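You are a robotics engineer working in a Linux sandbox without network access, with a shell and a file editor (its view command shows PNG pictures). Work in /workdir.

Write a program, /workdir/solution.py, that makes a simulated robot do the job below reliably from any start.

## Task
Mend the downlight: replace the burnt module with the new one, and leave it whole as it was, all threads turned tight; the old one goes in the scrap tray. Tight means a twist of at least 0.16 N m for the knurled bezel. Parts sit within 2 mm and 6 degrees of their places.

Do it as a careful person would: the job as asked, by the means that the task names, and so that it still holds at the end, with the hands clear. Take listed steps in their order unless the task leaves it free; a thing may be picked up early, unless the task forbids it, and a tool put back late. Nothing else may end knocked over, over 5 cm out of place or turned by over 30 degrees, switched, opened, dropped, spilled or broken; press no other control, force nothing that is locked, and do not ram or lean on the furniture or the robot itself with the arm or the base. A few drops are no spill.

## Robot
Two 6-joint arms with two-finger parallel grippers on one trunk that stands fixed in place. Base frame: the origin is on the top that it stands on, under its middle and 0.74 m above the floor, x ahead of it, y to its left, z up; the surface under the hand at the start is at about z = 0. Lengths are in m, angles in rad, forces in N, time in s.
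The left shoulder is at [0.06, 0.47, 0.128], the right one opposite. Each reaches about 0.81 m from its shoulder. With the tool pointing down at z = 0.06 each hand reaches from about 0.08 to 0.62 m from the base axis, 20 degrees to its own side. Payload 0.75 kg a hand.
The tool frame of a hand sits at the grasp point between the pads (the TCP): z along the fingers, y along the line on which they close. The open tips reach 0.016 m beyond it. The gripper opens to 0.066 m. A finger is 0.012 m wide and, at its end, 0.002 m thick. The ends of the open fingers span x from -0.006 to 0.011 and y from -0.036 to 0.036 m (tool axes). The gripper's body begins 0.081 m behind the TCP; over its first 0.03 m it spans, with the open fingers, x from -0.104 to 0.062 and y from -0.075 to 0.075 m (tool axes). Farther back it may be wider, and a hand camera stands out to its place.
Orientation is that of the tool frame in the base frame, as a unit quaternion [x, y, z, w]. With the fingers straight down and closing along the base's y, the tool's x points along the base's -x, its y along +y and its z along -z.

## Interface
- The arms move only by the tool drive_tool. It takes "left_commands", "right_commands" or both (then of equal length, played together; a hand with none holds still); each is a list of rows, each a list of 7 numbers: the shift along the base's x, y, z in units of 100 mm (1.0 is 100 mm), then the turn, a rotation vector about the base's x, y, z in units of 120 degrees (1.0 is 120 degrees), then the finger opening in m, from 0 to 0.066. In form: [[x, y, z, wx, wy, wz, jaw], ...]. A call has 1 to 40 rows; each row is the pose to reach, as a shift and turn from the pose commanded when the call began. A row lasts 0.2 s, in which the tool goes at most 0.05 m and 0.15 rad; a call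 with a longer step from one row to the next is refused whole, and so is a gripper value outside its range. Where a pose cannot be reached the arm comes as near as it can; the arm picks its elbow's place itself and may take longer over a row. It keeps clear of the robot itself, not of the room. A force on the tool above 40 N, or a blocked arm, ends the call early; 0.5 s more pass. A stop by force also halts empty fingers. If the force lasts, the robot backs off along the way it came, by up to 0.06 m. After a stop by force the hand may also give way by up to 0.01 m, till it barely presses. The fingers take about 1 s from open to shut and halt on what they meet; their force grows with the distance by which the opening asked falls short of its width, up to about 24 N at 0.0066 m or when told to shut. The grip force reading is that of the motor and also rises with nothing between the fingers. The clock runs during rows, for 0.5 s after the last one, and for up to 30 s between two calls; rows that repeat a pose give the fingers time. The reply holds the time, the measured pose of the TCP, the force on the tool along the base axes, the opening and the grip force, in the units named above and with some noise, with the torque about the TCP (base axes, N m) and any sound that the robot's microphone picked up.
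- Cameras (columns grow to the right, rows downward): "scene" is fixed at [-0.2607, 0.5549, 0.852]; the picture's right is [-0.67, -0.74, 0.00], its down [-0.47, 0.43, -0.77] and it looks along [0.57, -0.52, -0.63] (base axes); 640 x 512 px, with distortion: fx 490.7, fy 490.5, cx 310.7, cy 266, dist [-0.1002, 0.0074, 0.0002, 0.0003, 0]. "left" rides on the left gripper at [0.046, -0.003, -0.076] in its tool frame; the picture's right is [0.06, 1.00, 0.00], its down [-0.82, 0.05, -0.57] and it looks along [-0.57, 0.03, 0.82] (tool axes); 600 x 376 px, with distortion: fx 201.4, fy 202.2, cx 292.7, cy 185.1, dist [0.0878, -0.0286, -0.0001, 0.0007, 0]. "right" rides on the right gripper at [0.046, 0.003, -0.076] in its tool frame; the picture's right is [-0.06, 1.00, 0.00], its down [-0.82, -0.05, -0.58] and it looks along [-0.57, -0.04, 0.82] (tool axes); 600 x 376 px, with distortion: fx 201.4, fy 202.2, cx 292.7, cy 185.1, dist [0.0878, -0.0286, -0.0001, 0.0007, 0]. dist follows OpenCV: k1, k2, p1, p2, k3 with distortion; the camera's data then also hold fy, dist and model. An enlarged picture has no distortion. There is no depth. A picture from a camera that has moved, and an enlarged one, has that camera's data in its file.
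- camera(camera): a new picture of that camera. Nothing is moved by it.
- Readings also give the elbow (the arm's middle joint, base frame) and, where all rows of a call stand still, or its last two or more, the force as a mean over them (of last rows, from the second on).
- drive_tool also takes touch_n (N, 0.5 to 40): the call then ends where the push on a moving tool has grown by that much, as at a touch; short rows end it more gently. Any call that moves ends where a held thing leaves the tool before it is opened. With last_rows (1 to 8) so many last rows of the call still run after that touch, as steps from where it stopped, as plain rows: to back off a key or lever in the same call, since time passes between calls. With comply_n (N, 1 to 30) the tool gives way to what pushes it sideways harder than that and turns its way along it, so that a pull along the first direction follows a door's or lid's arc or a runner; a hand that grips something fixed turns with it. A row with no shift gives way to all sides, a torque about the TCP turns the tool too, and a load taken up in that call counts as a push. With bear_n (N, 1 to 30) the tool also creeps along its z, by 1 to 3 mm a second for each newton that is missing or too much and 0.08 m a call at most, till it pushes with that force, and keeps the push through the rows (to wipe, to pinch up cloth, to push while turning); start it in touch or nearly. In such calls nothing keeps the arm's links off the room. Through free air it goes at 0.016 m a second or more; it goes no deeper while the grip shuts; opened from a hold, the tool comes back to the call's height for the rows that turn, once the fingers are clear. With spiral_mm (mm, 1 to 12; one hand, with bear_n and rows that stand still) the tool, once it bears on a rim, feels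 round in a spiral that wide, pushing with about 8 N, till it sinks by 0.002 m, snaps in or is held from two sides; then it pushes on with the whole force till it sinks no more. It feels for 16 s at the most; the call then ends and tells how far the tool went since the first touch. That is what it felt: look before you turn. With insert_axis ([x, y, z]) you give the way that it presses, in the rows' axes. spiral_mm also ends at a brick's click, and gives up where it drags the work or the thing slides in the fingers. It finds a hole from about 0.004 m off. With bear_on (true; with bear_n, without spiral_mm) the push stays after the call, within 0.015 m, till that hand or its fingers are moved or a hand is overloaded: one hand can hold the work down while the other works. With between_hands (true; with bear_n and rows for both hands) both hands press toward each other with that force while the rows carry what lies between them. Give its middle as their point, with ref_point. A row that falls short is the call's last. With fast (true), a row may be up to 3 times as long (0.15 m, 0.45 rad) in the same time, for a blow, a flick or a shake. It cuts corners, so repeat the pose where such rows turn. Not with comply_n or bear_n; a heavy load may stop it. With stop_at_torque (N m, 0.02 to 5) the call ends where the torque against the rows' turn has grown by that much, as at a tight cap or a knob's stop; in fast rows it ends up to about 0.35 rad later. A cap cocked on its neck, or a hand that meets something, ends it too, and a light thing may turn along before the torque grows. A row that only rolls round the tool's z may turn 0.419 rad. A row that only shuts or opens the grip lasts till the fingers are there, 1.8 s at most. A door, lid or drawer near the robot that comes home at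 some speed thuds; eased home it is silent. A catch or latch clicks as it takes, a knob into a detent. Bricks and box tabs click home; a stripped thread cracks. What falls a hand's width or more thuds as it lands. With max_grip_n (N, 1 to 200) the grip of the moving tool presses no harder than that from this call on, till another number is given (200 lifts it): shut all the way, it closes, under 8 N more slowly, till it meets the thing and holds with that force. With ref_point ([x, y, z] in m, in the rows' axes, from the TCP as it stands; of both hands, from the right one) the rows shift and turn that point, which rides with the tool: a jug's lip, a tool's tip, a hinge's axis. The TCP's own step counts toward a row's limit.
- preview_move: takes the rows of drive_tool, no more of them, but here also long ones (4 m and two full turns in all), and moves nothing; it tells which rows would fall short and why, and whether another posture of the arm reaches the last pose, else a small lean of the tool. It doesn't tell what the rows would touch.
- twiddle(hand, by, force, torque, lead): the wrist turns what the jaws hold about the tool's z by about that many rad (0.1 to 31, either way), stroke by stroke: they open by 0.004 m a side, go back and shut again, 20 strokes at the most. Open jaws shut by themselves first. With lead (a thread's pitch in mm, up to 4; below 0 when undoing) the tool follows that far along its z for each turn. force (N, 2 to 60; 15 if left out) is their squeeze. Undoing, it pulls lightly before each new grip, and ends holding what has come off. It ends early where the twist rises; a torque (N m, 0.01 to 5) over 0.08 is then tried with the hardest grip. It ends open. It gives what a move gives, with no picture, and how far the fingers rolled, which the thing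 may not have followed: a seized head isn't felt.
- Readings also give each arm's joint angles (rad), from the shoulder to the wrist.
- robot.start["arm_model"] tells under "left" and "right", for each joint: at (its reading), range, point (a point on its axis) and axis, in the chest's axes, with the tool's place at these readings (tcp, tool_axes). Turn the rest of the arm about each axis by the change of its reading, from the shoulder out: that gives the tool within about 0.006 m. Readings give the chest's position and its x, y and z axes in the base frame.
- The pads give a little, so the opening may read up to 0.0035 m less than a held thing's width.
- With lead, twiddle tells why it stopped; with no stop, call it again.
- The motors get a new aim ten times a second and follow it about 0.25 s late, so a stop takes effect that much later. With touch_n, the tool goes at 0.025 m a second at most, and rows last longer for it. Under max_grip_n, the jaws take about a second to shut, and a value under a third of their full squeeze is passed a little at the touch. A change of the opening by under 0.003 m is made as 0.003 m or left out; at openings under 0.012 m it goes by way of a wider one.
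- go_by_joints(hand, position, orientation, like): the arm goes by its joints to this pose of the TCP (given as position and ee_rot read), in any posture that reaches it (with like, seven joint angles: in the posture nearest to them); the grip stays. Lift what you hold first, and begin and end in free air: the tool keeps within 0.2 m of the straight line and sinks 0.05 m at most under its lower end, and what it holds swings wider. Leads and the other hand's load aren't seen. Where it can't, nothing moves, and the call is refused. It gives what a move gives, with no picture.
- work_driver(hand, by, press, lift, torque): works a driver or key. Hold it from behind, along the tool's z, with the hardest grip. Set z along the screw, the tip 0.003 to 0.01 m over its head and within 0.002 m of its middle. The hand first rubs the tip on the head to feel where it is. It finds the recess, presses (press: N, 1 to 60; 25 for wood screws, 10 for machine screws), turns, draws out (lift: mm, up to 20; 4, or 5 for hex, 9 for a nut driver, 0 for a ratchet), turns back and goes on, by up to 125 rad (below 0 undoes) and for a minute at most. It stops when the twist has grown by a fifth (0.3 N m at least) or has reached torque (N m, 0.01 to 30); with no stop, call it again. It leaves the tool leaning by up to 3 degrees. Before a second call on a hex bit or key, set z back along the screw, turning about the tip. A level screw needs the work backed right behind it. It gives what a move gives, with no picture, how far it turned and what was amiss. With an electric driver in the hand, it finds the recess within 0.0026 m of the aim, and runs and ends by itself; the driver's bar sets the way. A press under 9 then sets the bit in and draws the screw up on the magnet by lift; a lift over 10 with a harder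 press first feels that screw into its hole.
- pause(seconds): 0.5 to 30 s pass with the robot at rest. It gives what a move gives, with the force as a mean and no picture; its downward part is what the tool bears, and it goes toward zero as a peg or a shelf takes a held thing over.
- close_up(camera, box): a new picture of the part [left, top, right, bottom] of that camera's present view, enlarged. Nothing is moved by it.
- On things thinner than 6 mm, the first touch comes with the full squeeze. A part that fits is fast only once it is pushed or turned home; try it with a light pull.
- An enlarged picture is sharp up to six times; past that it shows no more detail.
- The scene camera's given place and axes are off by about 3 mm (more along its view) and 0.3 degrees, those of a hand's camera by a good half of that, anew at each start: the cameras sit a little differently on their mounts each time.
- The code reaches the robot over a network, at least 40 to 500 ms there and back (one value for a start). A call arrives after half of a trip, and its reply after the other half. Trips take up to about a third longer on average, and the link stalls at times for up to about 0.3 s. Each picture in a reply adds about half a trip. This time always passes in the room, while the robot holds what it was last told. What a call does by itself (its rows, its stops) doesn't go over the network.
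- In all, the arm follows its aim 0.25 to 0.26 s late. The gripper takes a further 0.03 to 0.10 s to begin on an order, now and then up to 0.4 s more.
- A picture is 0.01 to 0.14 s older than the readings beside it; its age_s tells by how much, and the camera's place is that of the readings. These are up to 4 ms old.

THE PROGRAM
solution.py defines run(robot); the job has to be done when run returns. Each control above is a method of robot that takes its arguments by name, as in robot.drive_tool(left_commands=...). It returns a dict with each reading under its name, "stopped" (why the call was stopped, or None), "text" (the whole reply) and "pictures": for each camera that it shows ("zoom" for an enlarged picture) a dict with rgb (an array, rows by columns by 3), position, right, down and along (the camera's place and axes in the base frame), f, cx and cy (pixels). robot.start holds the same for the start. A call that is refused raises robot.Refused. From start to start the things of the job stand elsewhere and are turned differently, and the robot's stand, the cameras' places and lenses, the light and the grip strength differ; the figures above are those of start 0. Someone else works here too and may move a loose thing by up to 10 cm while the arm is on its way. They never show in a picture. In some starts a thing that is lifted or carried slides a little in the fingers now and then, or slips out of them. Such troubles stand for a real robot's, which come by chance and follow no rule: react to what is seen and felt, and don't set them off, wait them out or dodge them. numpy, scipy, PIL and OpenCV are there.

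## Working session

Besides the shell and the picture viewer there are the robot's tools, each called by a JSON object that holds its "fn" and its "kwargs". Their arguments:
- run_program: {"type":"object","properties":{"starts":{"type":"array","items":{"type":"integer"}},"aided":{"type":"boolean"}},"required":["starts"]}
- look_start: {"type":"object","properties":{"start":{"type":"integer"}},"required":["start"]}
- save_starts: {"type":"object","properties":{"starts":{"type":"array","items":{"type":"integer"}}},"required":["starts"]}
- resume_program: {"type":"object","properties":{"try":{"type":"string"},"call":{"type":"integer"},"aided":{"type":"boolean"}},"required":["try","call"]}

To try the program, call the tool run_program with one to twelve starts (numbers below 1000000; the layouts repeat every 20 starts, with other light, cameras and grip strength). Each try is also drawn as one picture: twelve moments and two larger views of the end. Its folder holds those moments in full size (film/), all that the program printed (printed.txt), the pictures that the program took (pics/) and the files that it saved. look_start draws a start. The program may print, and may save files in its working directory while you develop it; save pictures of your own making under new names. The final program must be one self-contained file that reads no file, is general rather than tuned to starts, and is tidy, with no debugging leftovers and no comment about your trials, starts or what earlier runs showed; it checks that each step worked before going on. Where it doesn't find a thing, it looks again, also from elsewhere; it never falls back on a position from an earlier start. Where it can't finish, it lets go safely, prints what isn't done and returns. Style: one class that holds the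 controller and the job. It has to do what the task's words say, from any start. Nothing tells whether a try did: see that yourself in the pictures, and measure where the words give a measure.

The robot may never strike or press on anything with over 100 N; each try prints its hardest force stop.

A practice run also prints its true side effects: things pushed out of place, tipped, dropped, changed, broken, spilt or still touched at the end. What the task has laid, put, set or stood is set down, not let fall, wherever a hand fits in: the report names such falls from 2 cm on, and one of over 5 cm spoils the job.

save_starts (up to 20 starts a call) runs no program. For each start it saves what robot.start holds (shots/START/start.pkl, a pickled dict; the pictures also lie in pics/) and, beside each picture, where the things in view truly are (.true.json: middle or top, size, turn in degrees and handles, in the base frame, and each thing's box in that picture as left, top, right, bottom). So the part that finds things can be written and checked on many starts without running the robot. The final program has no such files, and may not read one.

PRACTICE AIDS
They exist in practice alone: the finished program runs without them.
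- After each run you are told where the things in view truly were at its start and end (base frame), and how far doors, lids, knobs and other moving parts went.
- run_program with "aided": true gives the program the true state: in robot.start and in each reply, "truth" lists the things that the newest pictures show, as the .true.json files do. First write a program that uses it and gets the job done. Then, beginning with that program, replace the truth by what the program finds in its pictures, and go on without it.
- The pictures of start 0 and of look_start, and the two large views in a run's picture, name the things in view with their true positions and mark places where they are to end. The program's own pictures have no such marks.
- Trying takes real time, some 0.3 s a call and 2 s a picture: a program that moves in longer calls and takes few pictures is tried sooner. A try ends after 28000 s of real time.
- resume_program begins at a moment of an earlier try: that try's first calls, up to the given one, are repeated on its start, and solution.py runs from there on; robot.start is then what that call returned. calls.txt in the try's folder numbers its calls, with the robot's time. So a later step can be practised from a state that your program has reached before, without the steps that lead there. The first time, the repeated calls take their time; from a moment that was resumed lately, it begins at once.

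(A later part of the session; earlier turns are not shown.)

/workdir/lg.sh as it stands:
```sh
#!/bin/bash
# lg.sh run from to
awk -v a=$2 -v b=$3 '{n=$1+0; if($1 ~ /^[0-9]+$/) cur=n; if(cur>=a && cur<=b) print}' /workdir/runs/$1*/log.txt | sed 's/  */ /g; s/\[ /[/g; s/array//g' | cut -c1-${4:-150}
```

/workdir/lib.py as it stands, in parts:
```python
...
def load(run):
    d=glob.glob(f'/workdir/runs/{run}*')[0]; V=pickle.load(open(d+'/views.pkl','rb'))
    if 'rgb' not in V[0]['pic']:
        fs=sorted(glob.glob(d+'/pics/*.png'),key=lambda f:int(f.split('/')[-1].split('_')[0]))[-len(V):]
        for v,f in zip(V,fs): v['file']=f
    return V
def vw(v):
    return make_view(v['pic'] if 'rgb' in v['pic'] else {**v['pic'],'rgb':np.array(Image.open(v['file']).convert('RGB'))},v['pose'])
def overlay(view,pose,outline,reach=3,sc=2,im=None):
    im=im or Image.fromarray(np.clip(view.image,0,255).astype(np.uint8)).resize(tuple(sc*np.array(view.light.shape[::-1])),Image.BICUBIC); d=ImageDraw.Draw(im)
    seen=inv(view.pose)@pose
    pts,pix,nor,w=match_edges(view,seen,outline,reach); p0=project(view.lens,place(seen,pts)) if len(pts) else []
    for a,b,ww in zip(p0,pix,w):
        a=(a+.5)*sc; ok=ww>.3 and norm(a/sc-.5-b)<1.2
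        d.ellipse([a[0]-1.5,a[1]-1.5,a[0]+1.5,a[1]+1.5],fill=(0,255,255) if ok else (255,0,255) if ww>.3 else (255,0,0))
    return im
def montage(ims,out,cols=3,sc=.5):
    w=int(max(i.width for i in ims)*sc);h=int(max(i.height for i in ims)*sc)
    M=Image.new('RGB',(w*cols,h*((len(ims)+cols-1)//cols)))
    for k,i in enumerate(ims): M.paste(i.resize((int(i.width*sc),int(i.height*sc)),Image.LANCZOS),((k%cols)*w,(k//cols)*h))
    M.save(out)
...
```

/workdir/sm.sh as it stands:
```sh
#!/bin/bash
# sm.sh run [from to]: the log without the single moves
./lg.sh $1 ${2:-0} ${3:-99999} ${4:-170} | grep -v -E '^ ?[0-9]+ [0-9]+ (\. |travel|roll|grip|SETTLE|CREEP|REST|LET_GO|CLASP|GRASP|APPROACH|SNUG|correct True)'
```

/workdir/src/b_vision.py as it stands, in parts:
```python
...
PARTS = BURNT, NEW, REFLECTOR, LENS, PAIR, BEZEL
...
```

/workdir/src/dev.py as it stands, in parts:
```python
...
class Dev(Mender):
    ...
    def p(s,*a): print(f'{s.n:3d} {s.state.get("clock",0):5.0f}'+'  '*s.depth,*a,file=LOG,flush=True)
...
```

{"fn": "run_program", "kwargs": {"starts": [23,25,30,45,46,52,55,56,57,58,59,60]}}

```text
start 23: the program ran to its end; ended at 499 s after 390 calls; force stops 0; side effects: none; picture: runs/031_start23/film.png
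truly, at the start (base frame, m): new module middle [0.251, -0.169, 0.008], turned 38.0 degrees; frosted lens middle [0.317, -0.05, 0.091], turned -90.0 degrees; knurled bezel middle [0.317, -0.05, 0.074], turned -90.0 degrees; scrap tray top [0.307, 0.235, 0.004], turned -87.0 degrees; leaflet middle [0.507, -0.187, 0.133], turned -92.0 degrees; scrap tray middle [0.307, 0.235, 0.018], turned -87.0 degrees
truly, at the end (base frame, m): round reflector middle [0.318, -0.05, 0.08], turned -89.0 degrees; frosted lens middle [0.317, -0.049, 0.091], turned -89.0 degrees; knurled bezel middle [0.317, -0.05, 0.075], turned 117.0 degrees; burnt module middle [0.309, 0.232, 0.012], turned -36.0 degrees; scrap tray top [0.306, 0.235, 0.004], turned -87.0 degrees; scrap tray middle [0.306, 0.235, 0.018], turned -87.0 degrees; leaflet middle [0.507, -0.187, 0.133], turned -92.0 degrees; screw holder middle [0.217, 0.81, 0.008], turned -90.0 degrees
The bezel is down and holds a twist of over 0.25 N m.
The downlight is mended.

start 25: the program ran to its end; ended at 598 s after 455 calls; force stops 0; side effects: none; picture: runs/031_start25/film.png
truly, at the start (base frame, m): new module middle [0.289, -0.261, 0.008], turned -173.0 degrees; frosted lens middle [0.317, -0.1, 0.091], turned -90.0 degrees; knurled bezel middle [0.317, -0.1, 0.074], turned -90.0 degrees; scrap tray top [0.307, 0.185, 0.004], turned -87.0 degrees; scrap tray middle [0.307, 0.185, 0.018], turned -87.0 degrees; leaflet middle [0.565, -0.047, 0.133], turned -89.0 degrees
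truly, at the end (base frame, m): new module middle [0.317, -0.1, 0.068], turned -90.0 degrees; round reflector middle [0.242, -0.143, 0.009], turned -74.0 degrees; frosted lens middle [0.185, -0.198, 0.007], turned -78.0 degrees; knurled bezel middle [0.191, -0.097, 0.026], turned 119.0 degrees; burnt module middle [0.308, 0.183, 0.012], turned -58.0 degrees; scrap tray top [0.307, 0.185, 0.004], turned -87.0 degrees; screw holder middle [0.217, 0.76, 0.008], turned -90.0 degrees; scrap tray middle [0.307, 0.185, 0.018], turned -87.0 degrees
Trouble: the fingers meet something on their way to the reflector with its lens.
Trouble: the fingers meet something on their way to the reflector with its lens.
Trouble: the fingers meet something on their way to the reflector with its lens.
Trouble: the fingers meet something on their way to the reflector with its lens.
Trouble: the fingers meet something on their way to the reflector with its lens.
Trouble: the fingers meet something on their way to the reflector with its lens.
Trouble: the fingers meet something on their way to the reflector with its lens.
Trouble: the fingers meet something on their way to the reflector with its lens.
Trouble: the fingers meet something on their way to the reflector with its lens.
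Trouble: the fingers meet something on their way to the reflector with its lens.
Trouble: the fingers meet something on their way to the reflector with its lens.
Trouble: the fingers meet something on their way to the reflector with its lens.
Trouble: the fingers meet something on their way to the reflector with its lens.
Not done: the reflector is not fitted; the lens is not fitted; the bezel is not fitted; the bezel is not tightened on the mended lamp.

start 30: the program ran to its end; ended at 588 s after 345 calls; force stops 0; side effects: none; picture: runs/031_start30/film.png
truly, at the start (base frame, m): new module middle [0.252, -0.057, 0.008], turned 109.0 degrees; frosted lens middle [0.317, 0.05, 0.091], turned -90.0 degrees; knurled bezel middle [0.317, 0.05, 0.074], turned -90.0 degrees; scrap tray top [0.307, 0.335, 0.004], turned -87.0 degrees; leaflet middle [0.491, -0.053, 0.133], turned -92.0 degrees; scrap tray middle [0.307, 0.335, 0.018], turned -87.0 degrees
truly, at the end (base frame, m): new module middle [0.317, 0.05, 0.068], turned 90.0 degrees; round reflector middle [0.316, 0.05, 0.08], turned -89.0 degrees; frosted lens middle [0.316, 0.05, 0.091], turned -89.0 degrees; knurled bezel middle [0.317, 0.05, 0.074], turned 111.0 degrees; burnt module middle [0.309, 0.335, 0.012], turned -60.0 degrees; scrap tray top [0.307, 0.335, 0.004], turned -87.0 degrees; scrap tray middle [0.307, 0.335, 0.018], turned -87.0 degrees
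Trouble: the bezel is not in the hand as it should be.
The bezel is down and holds a twist of over 0.30 N m.
The downlight is mended.

start 45: the program ran to its end; ended at 574 s after 365 calls; force stops 0; side effects: none; picture: runs/031_start45/film.png
truly, at the start (base frame, m): new module middle [0.289, -0.261, 0.008], turned -173.0 degrees; frosted lens middle [0.317, -0.1, 0.091], turned -90.0 degrees; knurled bezel middle [0.317, -0.1, 0.074], turned -90.0 degrees; scrap tray top [0.307, 0.185, 0.004], turned -87.0 degrees; scrap tray middle [0.307, 0.185, 0.018], turned -87.0 degrees; leaflet middle [0.565, -0.047, 0.133], turned -89.0 degrees
truly, at the end (base frame, m): frosted lens middle [0.316, -0.1, 0.091], turned -89.0 degrees; knurled bezel middle [0.317, -0.1, 0.075], turned 117.0 degrees; burnt module middle [0.309, 0.181, 0.012], turned -58.0 degrees; scrap tray top [0.307, 0.185, 0.004], turned -87.0 degrees; screw holder middle [0.217, 0.76, 0.008], turned -90.0 degrees; scrap tray middle [0.307, 0.185, 0.018], turned -87.0 degrees
The bezel is down and holds a twist of over 0.24 N m.
The downlight is mended.

start 46: the program ran to its end; ended at 541 s after 369 calls; force stops 0; side effects: none; picture: runs/031_start46/film.png
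truly, at the start (base frame, m): new module middle [0.221, -0.226, 0.008], turned -113.0 degrees; frosted lens middle [0.267, -0.05, 0.091], turned -90.0 degrees; knurled bezel middle [0.267, -0.05, 0.074], turned -90.0 degrees; scrap tray top [0.257, 0.235, 0.004], turned -87.0 degrees; leaflet middle [0.472, -0.168, 0.133], turned -86.0 degrees; scrap tray middle [0.257, 0.235, 0.018], turned -87.0 degrees
truly, at the end (base frame, m): round reflector middle [0.267, -0.049, 0.08], turned -90.0 degrees; frosted lens middle [0.267, -0.05, 0.09], turned -90.0 degrees; knurled bezel middle [0.267, -0.05, 0.075], turned 104.0 degrees; burnt module middle [0.249, 0.231, 0.012], turned -50.0 degrees; scrap tray top [0.254, 0.235, 0.004], turned -87.0 degrees; scrap tray middle [0.254, 0.235, 0.018], turned -87.0 degrees; leaflet middle [0.472, -0.168, 0.133], turned -86.0 degrees
The bezel is down and holds a twist of over 0.28 N m.
The downlight is mended.

start 52: the program ran to its end; ended at 608 s after 427 calls; force stops 0; side effects: none; picture: runs/031_start52/film.png
truly, at the start (base frame, m): new module middle [0.142, -0.062, 0.008], turned -130.0 degrees; frosted lens middle [0.367, 0.0, 0.091], turned -90.0 degrees; knurled bezel middle [0.367, 0.0, 0.074], turned -90.0 degrees; scrap tray top [0.357, 0.285, 0.004], turned -87.0 degrees; scrap tray middle [0.357, 0.285, 0.018], turned -87.0 degrees; leaflet middle [0.618, 0.061, 0.133], turned -93.0 degrees
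truly, at the end (base frame, m): frosted lens middle [0.366, -0.001, 0.091], turned -92.0 degrees; knurled bezel middle [0.367, 0.0, 0.075], turned -47.0 degrees; burnt module middle [0.366, 0.283, 0.012], turned -65.0 degrees; scrap tray top [0.357, 0.285, 0.004], turned -87.0 degrees; scrap tray middle [0.357, 0.285, 0.018], turned -87.0 degrees
Trouble: the scrap tray is nowhere to be seen.
The bezel is down and holds a twist of over 0.26 N m.
The downlight is mended.

start 55: the program ran to its end; ended at 1020 s after 492 calls; force stops 0; side effects: none; picture: runs/031_start55/film.png
truly, at the start (base frame, m): new module middle [0.2, -0.187, 0.008], turned 24.0 degrees; frosted lens middle [0.317, 0.0, 0.091], turned -90.0 degrees; knurled bezel middle [0.317, 0.0, 0.074], turned -90.0 degrees; scrap tray top [0.307, 0.285, 0.004], turned -87.0 degrees; leaflet middle [0.56, -0.106, 0.133], turned -85.0 degrees; scrap tray middle [0.307, 0.285, 0.018], turned -87.0 degrees
truly, at the end (base frame, m): new module middle [0.2, -0.187, 0.008], turned 24.0 degrees; round reflector middle [0.2, -0.008, 0.009], turned -102.0 degrees; frosted lens middle [0.2, -0.008, 0.02], turned -102.0 degrees; knurled bezel middle [0.209, 0.092, 0.026], turned 104.0 degrees; burnt module middle [0.17, 0.182, 0.008], turned -100.0 degrees; scrap tray top [0.307, 0.285, 0.004], turned -87.0 degrees; scrap tray middle [0.307, 0.285, 0.018], turned -87.0 degrees
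Not done: the burnt module is not in the scrap tray; the new module is not fitted; the reflector is not fitted; the lens is not fitted; the bezel is not fitted; the bezel is not tightened on the mended lamp.

start 56: the program ran to its end; ended at 476 s after 380 calls; force stops 0; side effects: none; picture: runs/031_start56/film.png
truly, at the start (base frame, m): new module middle [0.449, 0.077, 0.008], turned -47.0 degrees; frosted lens middle [0.367, 0.0, 0.091], turned -90.0 degrees; knurled bezel middle [0.367, 0.0, 0.074], turned -90.0 degrees; scrap tray top [0.357, 0.285, 0.004], turned -87.0 degrees; scrap tray middle [0.357, 0.285, 0.018], turned -87.0 degrees; leaflet middle [0.608, -0.119, 0.133], turned -88.0 degrees
truly, at the end (base frame, m): frosted lens middle [0.367, 0.0, 0.091], turned -89.0 degrees; knurled bezel middle [0.367, 0.0, 0.074], turned -121.0 degrees; burnt module middle [0.356, 0.287, 0.012], turned -63.0 degrees; scrap tray top [0.357, 0.285, 0.004], turned -87.0 degrees; scrap tray middle [0.357, 0.285, 0.018], turned -87.0 degrees
The bezel is down and holds a twist of over 0.25 N m.
The downlight is mended.

start 57: the program ran to its end; ended at 484 s after 375 calls; force stops 0; side effects: none; picture: runs/031_start57/film.png
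truly, at the start (base frame, m): new module middle [0.359, -0.132, 0.008], turned 4.0 degrees; frosted lens middle [0.367, 0.05, 0.091], turned -90.0 degrees; knurled bezel middle [0.367, 0.05, 0.074], turned -90.0 degrees; scrap tray top [0.357, 0.335, 0.004], turned -87.0 degrees; scrap tray middle [0.357, 0.335, 0.018], turned -87.0 degrees; leaflet middle [0.561, 0.05, 0.133], turned -93.0 degrees
truly, at the end (base frame, m): round reflector middle [0.367, 0.049, 0.08], turned -92.0 degrees; frosted lens middle [0.367, 0.049, 0.091], turned -92.0 degrees; knurled bezel middle [0.367, 0.05, 0.075], turned 116.0 degrees; burnt module middle [0.369, 0.33, 0.012], turned -60.0 degrees; scrap tray top [0.357, 0.335, 0.004], turned -87.0 degrees; scrap tray middle [0.357, 0.335, 0.018], turned -87.0 degrees
The bezel is down and holds a twist of over 0.26 N m.
The downlight is mended.

start 58: the program ran to its end; ended at 532 s after 370 calls; force stops 0; side effects: none; picture: runs/031_start58/film.png
truly, at the start (base frame, m): new module middle [0.369, -0.221, 0.008], turned 58.0 degrees; frosted lens middle [0.367, -0.05, 0.091], turned -90.0 degrees; knurled bezel middle [0.367, -0.05, 0.074], turned -90.0 degrees; scrap tray top [0.357, 0.235, 0.004], turned -87.0 degrees; scrap tray middle [0.357, 0.235, 0.018], turned -87.0 degrees; leaflet middle [0.539, -0.083, 0.133], turned -86.0 degrees
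truly, at the end (base frame, m): frosted lens middle [0.367, -0.05, 0.09], turned -88.0 degrees; knurled bezel middle [0.367, -0.05, 0.075], turned 115.0 degrees; burnt module middle [0.361, 0.229, 0.012], turned -48.0 degrees; scrap tray top [0.357, 0.235, 0.004], turned -87.0 degrees; scrap tray middle [0.357, 0.235, 0.018], turned -87.0 degrees
The bezel is down and holds a twist of over 0.24 N m.
The downlight is mended.

start 59: the program ran to its end; ended at 842 s after 487 calls; force stops 0; side effects: none; picture: runs/031_start59/film.png
truly, at the start (base frame, m): new module middle [0.154, -0.211, 0.008], turned 3.0 degrees; frosted lens middle [0.367, -0.05, 0.091], turned -90.0 degrees; knurled bezel middle [0.367, -0.05, 0.074], turned -90.0 degrees; scrap tray top [0.357, 0.235, 0.004], turned -87.0 degrees; scrap tray middle [0.357, 0.235, 0.018], turned -87.0 degrees; leaflet middle [0.583, -0.107, 0.133], turned -86.0 degrees
truly, at the end (base frame, m): new module middle [0.154, -0.211, 0.008], turned 3.0 degrees; round reflector middle [0.34, -0.205, 0.009], turned -101.0 degrees; frosted lens middle [0.339, -0.205, 0.02], turned -101.0 degrees; knurled bezel middle [0.25, -0.084, 0.026], turned 120.0 degrees; burnt module middle [0.356, 0.233, 0.012], turned -46.0 degrees; scrap tray top [0.357, 0.235, 0.004], turned -87.0 degrees; scrap tray middle [0.357, 0.235, 0.018], turned -87.0 degrees; screw holder middle [0.267, 0.81, 0.008], turned -90.0 degrees
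Trouble: the robot refused: row 18 steps farther than a row can; nothing moved.
Not done: the new module is not fitted; the reflector is not fitted; the lens is not fitted; the bezel is not fitted; the bezel is not tightened on the mended lamp.

start 60: the program ran to its end; ended at 660 s after 377 calls; force stops 0; side effects: none; picture: runs/031_start60/film.png
truly, at the start (base frame, m): new module middle [0.236, -0.304, 0.008], turned 68.0 degrees; frosted lens middle [0.367, -0.15, 0.091], turned -90.0 degrees; knurled bezel middle [0.367, -0.15, 0.074], turned -90.0 degrees; scrap tray top [0.357, 0.135, 0.004], turned -87.0 degrees; leaflet middle [0.551, -0.249, 0.133], turned -87.0 degrees; screw holder middle [0.267, 0.71, 0.008], turned -90.0 degrees; scrap tray middle [0.357, 0.135, 0.018], turned -87.0 degrees
truly, at the end (base frame, m): round reflector middle [0.367, -0.15, 0.08], turned -89.0 degrees; frosted lens middle [0.366, -0.15, 0.091], turned -88.0 degrees; knurled bezel middle [0.367, -0.15, 0.074], turned 111.0 degrees; burnt module middle [0.36, 0.132, 0.012], turned -23.0 degrees; scrap tray top [0.357, 0.135, 0.004], turned -87.0 degrees; leaflet middle [0.551, -0.249, 0.133], turned -87.0 degrees; scrap tray middle [0.357, 0.135, 0.018], turned -87.0 degrees
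The bezel is down and holds a twist of over 0.26 N m.
The downlight is mended.
```

```bash
cd /workdir; ./sm.sh 031_start25 150 330 | cut -c1-200 | head -70
```

```text
159 225 sight right [249.01 30.25 7.68] ['burn'] share 0.82 score 131 burnt module at [249.66 29.96 -0.47] tilt 0.2 yaw 179.9
159 225 ==== step {'new ': [289, -264, 8, 0], 'beze': [191, -100, 26, 0], 'refl': [179, -199, 10, 0], 'lens': [185, -201, 7, 0], 'burn': [250, 30, 8, 0]}
159 225 TAKE burnt module
163 237 sight left [249.63 29.99 7.5 ] ['burn'] share 0.84 score 137 burnt module at [253.92 43.23 -5.83] tilt 2.9 yaw -0.4
173 248 inspect burnt module at [255.77 28.93 11.99] tilt 0.1 yaw 0.2 d [-0.75 -0.77 -0.14] 0.5
173 248 ==== step {'new ': [289, -264, 8, 0], 'beze': [191, -100, 26, 0], 'refl': [179, -199, 10, 0], 'lens': [185, -201, 7, 0]}
173 248 SCRAP left
176 251 inspect burnt module at [305.85 182.8 61.8 ] tilt 1.7 yaw 16.6 d [-0.64 0.28 -2.02] 2.5
177 251 locate scrap tray [316. 180.] 0
177 251 SET_DOWN left [316. 180. 4.]
179 258 inspect burnt module at [315.15 180.12 17.4 ] tilt 0.3 yaw 17.7 d [-0.62 0.12 -0.39] 0.0
190 267 sight left [317.42 178.63 12.97] ['burn'] share 0.68 score 92 burnt module at [315.96 178.33 5.72] tilt 0.1 yaw -180.0
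190 267 ==== step {'new ': [289, -264, 8, 0], 'beze': [191, -100, 26, 0], 'refl': [179, -199, 10, 0], 'lens': [185, -201, 7, 0], 'burn': [316, 178, 13, 0]}
190 267 TAKE new module
194 278 sight right [289.32 -264.44 7.62] ['new '] share 0.94 score 182 new module at [289.13 -263.82 0.1 ] tilt 0.2 yaw 6.5
203 288 inspect new module at [288.99 -263.19 13.08] tilt 0.3 yaw 6.7 d [-0.11 0.64 0.2 ] 0.3
203 288 ==== step {'beze': [191, -100, 26, 0], 'refl': [179, -199, 10, 0], 'lens': [185, -201, 7, 0], 'burn': [316, 178, 13, 0]}
203 288 SEAT right
206 294 inspect new module at [-0.84 -1.1 83.57] tilt 0.3 yaw 90.2 d [0.8 0.19 -0.72] 0.1
221 307 REVIEW
223 309 sight right [316.8 -102.4 0. ] ['new '] share 0.83 score 147 new module at [0.24 0.18 60.13] tilt 0.1 yaw -90.0
223 309 ==== step {'beze': [191, -100, 26, 0], 'refl': [179, -199, 10, 0], 'lens': [185, -201, 7, 0], 'burn': [316, 178, 13, 0], 'new ': [317, -102, 68, 0]}
223 309 TAKE reflector
225 313 correct False share 0.84 [0. -0. 0. -0. -0. -0.]
225 313 sight right [185.17 -201.28 6.66] ['refl', 'lens', 'refl'] share 0.84 score 177 reflector with its lens at [185.07 -201.2 -12.94] tilt 0.5 yaw -0.0
225 313 ==== step {'beze': [191, -100, 26, 0], 'burn': [316, 178, 13, 0], 'new ': [317, -102, 68, 0], 'refl': [185, -201, -4, 0], 'lens': [185, -201, 7, 0]}
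225 313 TAKE reflector
228 321 sight right [185.07 -201.2 0.25] ['refl', 'lens', 'refl'] share 0.87 score 159 lens at [185.16 -201.22 -0.3 ] tilt 0.4 yaw 180.0
Trouble: the fingers meet something on their way to the reflector with its lens.
233 330 ==== recover {'beze': [191, -100, 26, 0], 'burn': [316, 178, 13, 0], 'new ': [317, -102, 68, 0], 'refl': [185, -201, -4, 0], 'lens': [185, -201, 6, 0]}
240 336 REVIEW
243 340 sight right [316.8 -102.4 0. ] ['new '] share 0.83 score 145 new module at [0.27 0.39 60.14] tilt 0.1 yaw -90.1
243 340 ==== step {'beze': [191, -100, 26, 0], 'burn': [316, 178, 13, 0], 'refl': [185, -201, -4, 0], 'lens': [185, -201, 6, 0], 'new ': [317, -102, 68, 0]}
243 340 TAKE reflector
246 344 sight right [185.07 -201.2 0.25] ['refl', 'lens', 'refl'] share 0.87 score 156 lens at [185.01 -200.99 -0.27] tilt 0.4 yaw -119.7
Trouble: the fingers meet something on their way to the reflector with its lens.
251 353 ==== recover {'beze': [191, -100, 26, 0], 'burn': [316, 178, 13, 0], 'refl': [185, -201, -4, 0], 'new ': [317, -102, 68, 0], 'lens': [185, -201, 6, 0]}
258 359 REVIEW
261 362 sight right [316.8 -102.4 0. ] ['new '] share 0.83 score 146 new module at [0.23 0.4 60.35] tilt 0.1 yaw 89.9
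261 362 ==== step {'beze': [191, -100, 26, 0], 'burn': [316, 178, 13, 0], 'refl': [185, -201, -4, 0], 'lens': [185, -201, 6, 0], 'new ': [317, -102, 68, 0]}
261 362 TAKE reflector
264 367 sight right [185.07 -201.2 0.25] ['refl', 'lens', 'refl'] share 0.87 score 157 lens at [185.17 -201.34 -0.53] tilt 0.4 yaw -119.6
Trouble: the fingers meet something on their way to the reflector with its lens.
269 375 ==== recover {'beze': [191, -100, 26, 0], 'burn': [316, 178, 13, 0], 'refl': [185, -201, -4, 0], 'new ': [317, -102, 68, 0], 'lens': [185, -201, 6, 0]}
276 382 REVIEW
279 385 sight right [316.8 -102.4 0. ] ['new '] share 0.84 score 149 new module at [0.11 0.83 60.51] tilt 0.1 yaw 89.9
279 385 ==== step {'beze': [191, -100, 26, 0], 'burn': [316, 178, 13, 0], 'refl': [185, -201, -4, 0], 'lens': [185, -201, 6, 0], 'new ': [317, -102, 68, 0]}
279 385 TAKE reflector
282 389 sight right [185.07 -201.2 0.25] ['refl', 'lens', 'refl'] share 0.87 score 156 lens at [185.3 -201.17 -0.12] tilt 0.4 yaw -119.7
Trouble: the fingers meet something on their way to the reflector with its lens.
287 396 ==== recover {'beze': [191, -100, 26, 0], 'burn': [316, 178, 13, 0], 'refl': [185, -201, -4, 0], 'new ': [317, -102, 68, 0], 'lens': [185, -201, 7, 0]}
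293 402 REVIEW
296 405 sight right [316.8 -102.4 0. ] ['new '] share 0.82 score 145 new module at [0.15 0.3 60.28] tilt 0.2 yaw -90.1
296 405 ==== step {'beze': [191, -100, 26, 0], 'burn': [316, 178, 13, 0], 'refl': [185, -201, -4, 0], 'lens': [185, -201, 7, 0], 'new ': [317, -102, 68, 0]}
296 405 TAKE reflector
299 408 sight right [185.07 -201.2 0.25] ['refl', 'lens', 'refl'] share 0.88 score 160 lens at [185.24 -201.07 -0.17] tilt 0.4 yaw -60.2
Trouble: the fingers meet something on their way to the reflector with its lens.
304 415 ==== recover {'beze': [191, -100, 26, 0], 'burn': [316, 178, 13, 0], 'refl': [185, -201, -4, 0], 'new ': [317, -102, 68, 0], 'lens': [185, -201, 6, 0]}
311 422 REVIEW
314 424 sight right [316.8 -102.4 0. ] ['new '] share 0.82 score 145 new module at [0.29 0.36 60.4 ] tilt 0.1 yaw -90.1
314 424 ==== step {'beze': [191, -100, 26, 0], 'burn': [316, 178, 13, 0], 'refl': [185, -201, -4, 0], 'lens': [185, -201, 6, 0], 'new ': [317, -102, 68, 0]}
314 424 TAKE reflector
317 428 sight right [185.07 -201.2 0.25] ['refl', 'lens', 'refl'] share 0.87 score 159 lens at [184.98 -201.15 -0.22] tilt 0.4 yaw -119.7
Trouble: the fingers meet something on their way to the reflector with its lens.
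321 436 ==== recover {'beze': [191, -100, 26, 0], 'burn': [316, 178, 13, 0], 'refl': [185, -201, -4, 0], 'new ': [317, -102, 68, 0], 'lens': [185, -201, 6, 0]}
327 441 REVIEW
330 444 sight right [316.8 -102.4 0. ] ['new '] share 0.83 score 148 new module at [0.4 0.66 60.1 ] tilt 0.1 yaw 89.8
330 444 ==== step {'beze': [191, -100, 26, 0], 'burn': [316, 178, 13, 0], 'refl': [185, -201, -4, 0], 'lens': [185, -201, 6, 0], 'new ': [317, -102, 68, 0]}
330 444 TAKE reflector
```

```bash
cd /workdir; ./sm.sh 031_start55 150 270 | cut -c1-200 | head -40; echo; ./sm.sh 031_start59 175 300 | cut -c1-200 | head -50; echo;  ./sm.sh 031_start52 0 50; ./sm.sh 031_start52 | grep -B8 -A12 Trouble; ./sm.sh 031_start30 | grep -B8 -A12 Trouble
```

```text
152 234 inspect burnt module at [-0. 0.01 80.44] tilt 0.3 yaw -119.8 d [0.07 -0.78 0.42] 0.1
152 234 ==== step {'new ': [200, -187, 8, 0], 'beze': [209, 89, 26, 0], 'refl': [200, -11, 9, 0], 'lens': [200, -11, 20, 0]}
152 234 SCRAP left
154 238 inspect burnt module at [309.5 283.78 66.6 ] tilt 0.9 yaw -96.4 d [-1.22 -0.13 0.69] 0.3
155 238 locate scrap tray [328. 270.] 150
155 238 ==== step {'new ': [200, -187, 8, 0], 'beze': [209, 89, 26, 0], 'refl': [200, -11, 9, 0], 'lens': [200, -11, 20, 0]}
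155 238 SCRAP left
157 247 inspect burnt module at [328.4 271.14 56.47] tilt 0.5 yaw -95.4 d [-0.39 -0.52 0.17] 0.0
159 247 locate scrap tray [306. 286.] 0
159 247 ==== step {'new ': [200, -187, 8, 0], 'beze': [209, 89, 26, 0], 'refl': [200, -11, 9, 0], 'lens': [200, -11, 20, 0]}
159 247 SCRAP left
161 260 inspect burnt module at [306.31 285.51 62.52] tilt 0.5 yaw -95.9 d [-0.89 0.29 0.2 ] 0.1
162 260 locate scrap tray [316. 264.] 140
162 260 ==== step {'new ': [200, -187, 8, 0], 'beze': [209, 89, 26, 0], 'refl': [200, -11, 9, 0], 'lens': [200, -11, 20, 0]}
162 260 SCRAP left
164 267 inspect burnt module at [316.19 264.01 57.61] tilt 0.3 yaw -97.9 d [-0.3 -0.52 0.27] 0.0
166 267 locate scrap tray [306. 286.] 0
166 267 ==== step {'new ': [200, -187, 8, 0], 'beze': [209, 89, 26, 0], 'refl': [200, -11, 9, 0], 'lens': [200, -11, 20, 0]}
166 267 SCRAP left
168 278 inspect burnt module at [306.14 285.4 62.6 ] tilt 0.5 yaw -96.3 d [-0.92 0.08 0.15] 0.2
169 278 locate scrap tray [316. 264.] 140
169 278 ==== step {'new ': [200, -187, 8, 0], 'beze': [209, 89, 26, 0], 'refl': [200, -11, 9, 0], 'lens': [200, -11, 20, 0]}
169 278 SCRAP left
171 284 inspect burnt module at [315.73 264.47 57.05] tilt 0.5 yaw -97.6 d [-0.23 -0.67 0.09] 0.1
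173 284 locate scrap tray [306. 286.] 0
173 284 ==== step {'new ': [200, -187, 8, 0], 'beze': [209, 89, 26, 0], 'refl': [200, -11, 9, 0], 'lens': [200, -11, 20, 0]}
173 284 SCRAP left
175 296 inspect burnt module at [306.11 285.53 62.38] tilt 0.3 yaw -96.6 d [-0.85 0.23 0.11] 0.2
176 296 locate scrap tray [316. 266.] 140
176 296 ==== step {'new ': [200, -187, 8, 0], 'beze': [209, 89, 26, 0], 'refl': [200, -11, 9, 0], 'lens': [200, -11, 20, 0]}
176 296 SCRAP left
178 302 inspect burnt module at [316.24 266.34 57.87] tilt 0.2 yaw -97.4 d [-0.34 -0.52 0.49] 0.0
180 302 locate scrap tray [306. 286.] 0
180 302 ==== step {'new ': [200, -187, 8, 0], 'beze': [209, 89, 26, 0], 'refl': [200, -11, 9, 0], 'lens': [200, -11, 20, 0]}
180 302 SCRAP left
182 313 inspect burnt module at [306.19 287.05 61.62] tilt 0.3 yaw -96.8 d [-0.71 0.68 0.14] 0.1
183 313 locate scrap tray [316. 266.] 140
183 313 ==== step {'new ': [200, -187, 8, 0], 'beze': [209, 89, 26, 0], 'refl': [200, -11, 9, 0], 'lens': [200, -11, 20, 0]}
183 313 SCRAP left
185 318 inspect burnt module at [315.68 265.73 58.34] tilt 0.3 yaw -97.5 d [-0.47 -0.29 0.42] 0.1

175 252 sight left [252.19 11.16 7.5 ] ['burn'] share 0.87 score 145 burnt module at [251.62 12.96 -0.23] tilt 0.2 yaw 60.0
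186 263 inspect burnt module at [252.9 13.38 11.71] tilt 0.7 yaw 60.2 d [0.36 0.21 0.06] 1.0
186 263 ==== step {'new ': [565, -328, 22, 70], 'beze': [241, -79, 26, 0], 'refl': [331, -200, 9, 0], 'lens': [331, -200, 20, 0]}
186 263 SCRAP left
189 268 inspect burnt module at [320.87 234.75 64.24] tilt 0.8 yaw 85.8 d [-0.44 0.3 -0.14] 0.2
190 268 locate scrap tray [358. 228.] 0
190 268 ==== step {'new ': [565, -328, 22, 70], 'beze': [241, -79, 26, 0], 'refl': [331, -200, 9, 0], 'lens': [331, -200, 20, 0]}
190 268 SCRAP left
192 274 inspect burnt module at [359.78 229.52 59.71] tilt 0.5 yaw 88.1 d [-0.28 0.64 -0.13] 0.2
193 274 locate scrap tray [360. 232.] 0
193 274 SET_DOWN left [360. 232. 4.]
195 282 inspect burnt module at [357.64 230.11 17.48] tilt 0.2 yaw 88.7 d [-0.13 0.17 -0.3 ] 0.1
206 290 sight left [361.27 230.46 11.55] ['burn'] share 0.76 score 113 burnt module at [360.31 230.2 3.9 ] tilt 0.1 yaw 59.9
206 290 ==== step {'new ': [565, -328, 22, 70], 'beze': [241, -79, 26, 0], 'refl': [331, -200, 9, 0], 'lens': [331, -200, 20, 0], 'burn': [360, 230, 11, 0]}
206 290 TAKE new module
211 303 sight right [565.22 -327.89 21.83] ['new '] None
211 303 ==== step {'beze': [241, -79, 26, 0], 'refl': [331, -200, 9, 0], 'lens': [331, -200, 20, 0], 'burn': [360, 230, 11, 0]}
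211 303 FIND
211 303 scan scene new module
213 303 sight scene [500. -311.67 0. ] ['new '] share 0.66 score 34 new module at [567.15 -329.31 6.36] tilt 70.2 yaw -119.2
213 303 ==== step {'beze': [241, -79, 26, 0], 'refl': [331, -200, 9, 0], 'lens': [331, -200, 20, 0], 'burn': [360, 230, 11, 0], 'new ': [567, -329, 22, 70]}
213 303 TAKE new module
215 311 sight right [567.15 -329.31 21.83] ['new '] None
215 311 ==== step {'beze': [241, -79, 26, 0], 'refl': [331, -200, 9, 0], 'lens': [331, -200, 20, 0], 'burn': [360, 230, 11, 0]}
215 311 FIND
215 311 scan scene new module
217 311 sight scene [500. -307.5 0. ] ['new '] share 0.67 score 35 new module at [566.41 -328.46 7.05] tilt 70.3 yaw -125.0
217 311 ==== step {'beze': [241, -79, 26, 0], 'refl': [331, -200, 9, 0], 'lens': [331, -200, 20, 0], 'burn': [360, 230, 11, 0], 'new ': [566, -328, 22, 70]}
217 311 TAKE new module
219 318 sight right [566.41 -328.46 21.83] ['new '] None
219 318 ==== step {'beze': [241, -79, 26, 0], 'refl': [331, -200, 9, 0], 'lens': [331, -200, 20, 0], 'burn': [360, 230, 11, 0]}
219 318 FIND
219 318 scan scene new module
221 318 sight scene [500. -311.67 0. ] ['new '] share 0.66 score 34 new module at [567.4 -329.53 6.21] tilt 70.3 yaw -119.2
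221 318 ==== step {'beze': [241, -79, 26, 0], 'refl': [331, -200, 9, 0], 'lens': [331, -200, 20, 0], 'burn': [360, 230, 11, 0], 'new ': [567, -330, 22, 70]}
221 318 TAKE new module
223 326 sight right [567.4 -329.53 21.83] ['new '] None
223 326 ==== step {'beze': [241, -79, 26, 0], 'refl': [331, -200, 9, 0], 'lens': [331, -200, 20, 0], 'burn': [360, 230, 11, 0]}
223 326 FIND
223 326 scan scene new module
225 326 sight scene [500. -311.67 0. ] ['new '] None
226 326 sight scene [376.67 258.33 0. ] ['new '] None
227 326 sight scene [472.5 -85. 0. ] ['new '] None
227 326 scan left new module
229 326 sight left [437. 48. 0.] ['new '] None
230 326 sight left [372.5 95. 0. ] ['new '] None
231 326 sight left [290. 105. 0.] ['new '] None
231 326 scan right new module
233 326 sight right [592. -331. 0.] ['new '] None
234 326 sight right [500. -312.5 0. ] ['new '] share 0.53 score 17 new module at [507.16 -290.73 7.86] tilt 118.2 yaw 162.9

 0 0 ==== step {}
 0 0 SURVEY
 1 0 locate lamp [374.67 -5.33] 0
 3 7 ==== step {'burn': [375, -5, 68, 0], 'refl': [375, -5, 80, 0], 'lens': [375, -5, 91, 0], 'beze': [375, -5, 79, 0]}
 4 7 locate scrap tray [360. 285.] 0
 4 7 ==== step {'burn': [375, -5, 68, 0], 'refl': [375, -5, 80, 0], 'lens': [375, -5, 91, 0], 'beze': [375, -5, 79, 0]}
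 4 7 FIND
 4 7 scan scene new module
 6 7 sight scene [150. -65.62 0. ] ['new '] share 0.92 score 175 new module at [145.84 -61.97 6.72] tilt 0.4 yaw -130.4
 6 7 ==== step {'burn': [375, -5, 68, 0], 'refl': [375, -5, 80, 0], 'lens': [375, -5, 91, 0], 'beze': [375, -5, 79, 0], 'new ': [146, -62, 8, 0]}
 6 7 CALIBRATE
 20 47 ==== step {'burn': [375, -5, 68, 0], 'refl': [375, -5, 80, 0], 'lens': [375, -5, 91, 0], 'beze': [375, -5, 79, 0], 'new ': [146, -62, 8, 0]}
 20 47 UNSCREW
 31 66 inspect bezel at [-0.07 0.31 49.68] tilt 0.3 yaw 0.2 d [-0.07 0.31 0.35] 0.3
 38 80 inspect bezel at [-0.23 0.41 51.26] tilt 0.3 yaw 0.2 d [-0.23 0.41 0.56] 0.3
 49 99 inspect bezel at [-0.02 0.17 52.42] tilt 0.3 yaw 0.2 d [-0.02 0.17 0.17] 0.3
151 225 inspect burnt module at [-0.23 0.48 80.3 ] tilt 0.4 yaw -0.3 d [0.29 0.17 -0.32] 0.2
151 225 ==== step {'new ': [146, -62, 8, 0], 'beze': [261, 69, 26, 0], 'refl': [249, -40, 9, 0], 'lens': [249, -40, 20, 0]}
151 225 SCRAP left
153 230 inspect burnt module at [360.52 283.51 65.78] tilt 1.2 yaw 24.2 d [-0.23 0.02 -0.15] 0.1
154 230 locate scrap tray [372. 276.] 170
154 230 ==== step {'new ': [146, -62, 8, 0], 'beze': [261, 69, 26, 0], 'refl': [249, -40, 9, 0], 'lens': [249, -40, 20, 0]}
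154 230 SCRAP left
156 237 inspect burnt module at [371.65 275.86 60.38] tilt 0.4 yaw 24.5 d [-0. -0.33 0.01] 0.1
Trouble: the scrap tray is nowhere to be seen.
159 237 ==== recover {'new ': [146, -62, 8, 0], 'beze': [261, 69, 26, 0], 'refl': [249, -40, 9, 0], 'lens': [249, -40, 20, 0]}
160 258 UNLOAD left
183 280 REVIEW
186 283 sight left [374.67 -5.33 0. ] ['burn'] None
188 287 sight left [374.67 -5.33 0. ] ['burn'] None
190 293 sight left [374.67 -5.33 0. ] ['burn'] None
190 293 ==== step {'new ': [146, -62, 8, 0], 'beze': [261, 69, 26, 0], 'refl': [249, -40, 9, 0], 'lens': [249, -40, 20, 0]}
191 293 locate scrap tray [364. 286.] 0
191 293 ==== step {'new ': [146, -62, 8, 0], 'beze': [261, 69, 26, 0], 'refl': [249, -40, 9, 0], 'lens': [249, -40, 20, 0]}
191 293 FIND
191 293 scan scene burnt module
193 293 sight scene [350. 250. 0.] ['burn'] None
 33 79 inspect bezel at [-0.02 0.33 49.83] tilt 0.3 yaw -0.5 d [-0.02 0.33 0.5 ] 0.3
 40 95 inspect bezel at [0.32 -0.01 51.29] tilt 0.2 yaw -0.5 d [0.32 -0.01 0.41] 0.2
 49 115 inspect bezel at [-0. 0.04 52.53] tilt 0.3 yaw -0.5 d [-0. 0.04 0.26] 0.3
 59 135 inspect bezel at [0.14 0.34 52.97] tilt 0.3 yaw -0.5 d [0.14 0.34 -0.56] 0.3
 65 143 ==== step {'burn': [322, 42, 68, 0], 'refl': [322, 42, 80, 0], 'lens': [322, 42, 91, 0], 'beze': [322, 42, 79, 0], 'new ': [257, -64, 8, 0]}
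 65 143 TAKE bezel
 67 145 sight left [322.14 42.34 78.86] ['burn', 'refl', 'lens', 'refl', 'beze'] share 0.86 score 128 bezel at [-0.27 0.48 53.14] tilt 0.3 yaw -180.0
 89 180 inspect None
Trouble: the bezel is not in the hand as it should be.
 89 180 ==== recover {'burn': [322, 42, 68, 0], 'refl': [322, 42, 80, 0], 'lens': [322, 42, 91, 0], 'new ': [257, -64, 8, 0]}
 90 183 UNLOAD left
107 204 REVIEW
109 206 sight left [322. 42. 0.] ['burn', 'refl', 'lens', 'refl', 'beze'] share 0.97 score 222 reflector with its lens at [0.36 0.56 70.84] tilt 0.1 yaw -0.0
109 206 ==== step {'burn': [322, 42, 68, 0], 'new ': [257, -64, 8, 0], 'refl': [322, 43, 80, 0], 'lens': [322, 43, 90, 0]}
109 206 FIND
109 206 scan scene bezel
111 206 sight scene [203.06 90.69 0. ] ['beze'] share 0.99 score 161 bezel at [202.53 87.09 -2.11] tilt 0.3 yaw 120.1
111 206 ==== step {'burn': [322, 42, 68, 0], 'new ': [257, -64, 8, 0], 'refl': [322, 43, 80, 0], 'lens': [322, 43, 90, 0], 'beze': [203, 87, 26, 0]}
111 206 TAKE lens
113 222 sight left [322.36 42.56 83.88] ['burn', 'refl', 'lens', 'refl'] share 0.96 score 223 reflector with its lens at [-0.01 0.41 70.91] tilt 0.1 yaw -0.0
125 244 inspect reflector with its lens at [1.16 2.37 86.84] tilt 1.0 yaw 0.6 d [0.76 0.3 0.1 ] 0.1
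```

```bash
cd /workdir; python - <<'E'
from lib import *
ims=[]
for run,ns in (('031_start55',(155,158,162)),('031_start52',(157,)),('031_start59',(5,6,190)),('031_start30',(89,)),('031_start25',(225,))):
    for v in load(run):
        if v['n'] in ns:
            im=Image.open(v['file']).convert('RGB')
            if v.get('found') is not None: im=overlay(vw(v),v['found'],{p.name:p for p in PARTS}[v['part']].outline,sc=1)
            elif v.get('guess') is not None: im=overlay(vw(v),v['guess'],{p.name:p for p in PARTS}[v['part']].outline,sc=1)
            ImageDraw.Draw(im).text((3,3),f"{run} {v['n']} {v['tag']}",fill=(255,0,255)); ims.append(im)
montage(ims,'mine/a.png',3,.8)
E
./sm.sh 031_start25 95 140; ./lg.sh 031_start59 0 9999 | grep -B12 refused | cut -c1-150
```

```text
101 158 sight right [190. -100.46 26.41] ['beze'] share 0.98 score 159 bezel at [191.14 -100.16 -0.04] tilt 0.4 yaw -0.0
101 158 ==== step {'burn': [317, -102, 68, 0], 'refl': [317, -102, 80, 0], 'lens': [317, -102, 91, 0], 'new ': [289, -264, 8, 0], 'beze': [191, -100, 26, 0]}
101 158 TAKE lens
103 161 sight right [316.8 -102.4 84. ] ['burn', 'refl', 'lens', 'refl'] share 0.97 score 225 reflector with its lens at [-0.18 -0.18 70.78] tilt 0.5 yaw -179.4
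115 179 inspect reflector with its lens at [-0.05 -0.6 87.25] tilt 0.7 yaw -179.5 d [0.29 0.07 0.35] 0.1
115 179 ==== step {'burn': [317, -102, 68, 0], 'new ': [289, -264, 8, 0], 'beze': [191, -100, 26, 0]}
116 179 SET_DOWN right [180. -200. 0.]
119 184 inspect reflector with its lens at [181.62 -199.97 8.16] tilt 5.1 yaw -168.0 d [1.92 0.21 -3.36] 5.0
122 187 inspect reflector with its lens at [181.96 -200.58 11.42] tilt 0.1 yaw -168.3 d [1.22 0.14 -0.19] 0.2
131 194 sight right [179.11 -198.99 13.74] ['refl', 'lens', 'refl'] share 0.90 score 167 lens at [185.17 -201.28 -0.03] tilt 0.5 yaw 0.0
131 194 ==== step {'burn': [317, -102, 68, 0], 'new ': [289, -264, 8, 0], 'beze': [191, -100, 26, 0], 'refl': [179, -199, 10, 0], 'lens': [185, -201, 7, 0]}
131 194 TAKE burnt module
134 202 sight right [316.8 -102.4 67.5] ['burn'] share 0.92 score 156 burnt module at [-0.45 -0.4 60.1 ] tilt 0.1 yaw -59.8
349 564 REVIEW
349 564 REST left
350 588 travel err [-2.3 -2.3 -1.7] r [-2.3 -2.3 128.3] tilt [8. 11.7] q6 0.02 F [-2.1, -3.7, 0.1] M [0.04, -0.09, 0.06] w 0.0659
351 588 sight right [358. -44. 0.] ['new '] share 0.58 score 25 new module at [-5.82 -6.72 52.66] tilt 148.6 yaw -93.2
351 588 REST right
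352 590 travel err [-1. 0.1 -2.7] r [-2.4 -1.9 135.7] tilt [7.8 11.4] q6 0.02 F [0.2, 0.1, -1.2] M [0.03, -0.03, 0.0] w 0.0659
353 594 travel err [-3.2 -0.2 5.8] r [-90.9 -426.2 265.8] tilt [1.4 -0.4] q6 0.01 F [0.3, 0.5, -1.4] M [0.02, -0.05, 0.02] w 0.0659
353 594 REST left
353 594 ==== step {'beze': [241, -79, 26, 0], 'refl': [331, -200, 9, 0], 'lens': [331, -200, 20, 0], 'burn': [360, 230, 11, 0], 'new ': [352, -51, 70,
353 594 TAKE new module
353 594 REST left
353 594 APPROACH right new module 
Trouble: the robot refused: row 18 steps farther than a row can; nothing moved.
```

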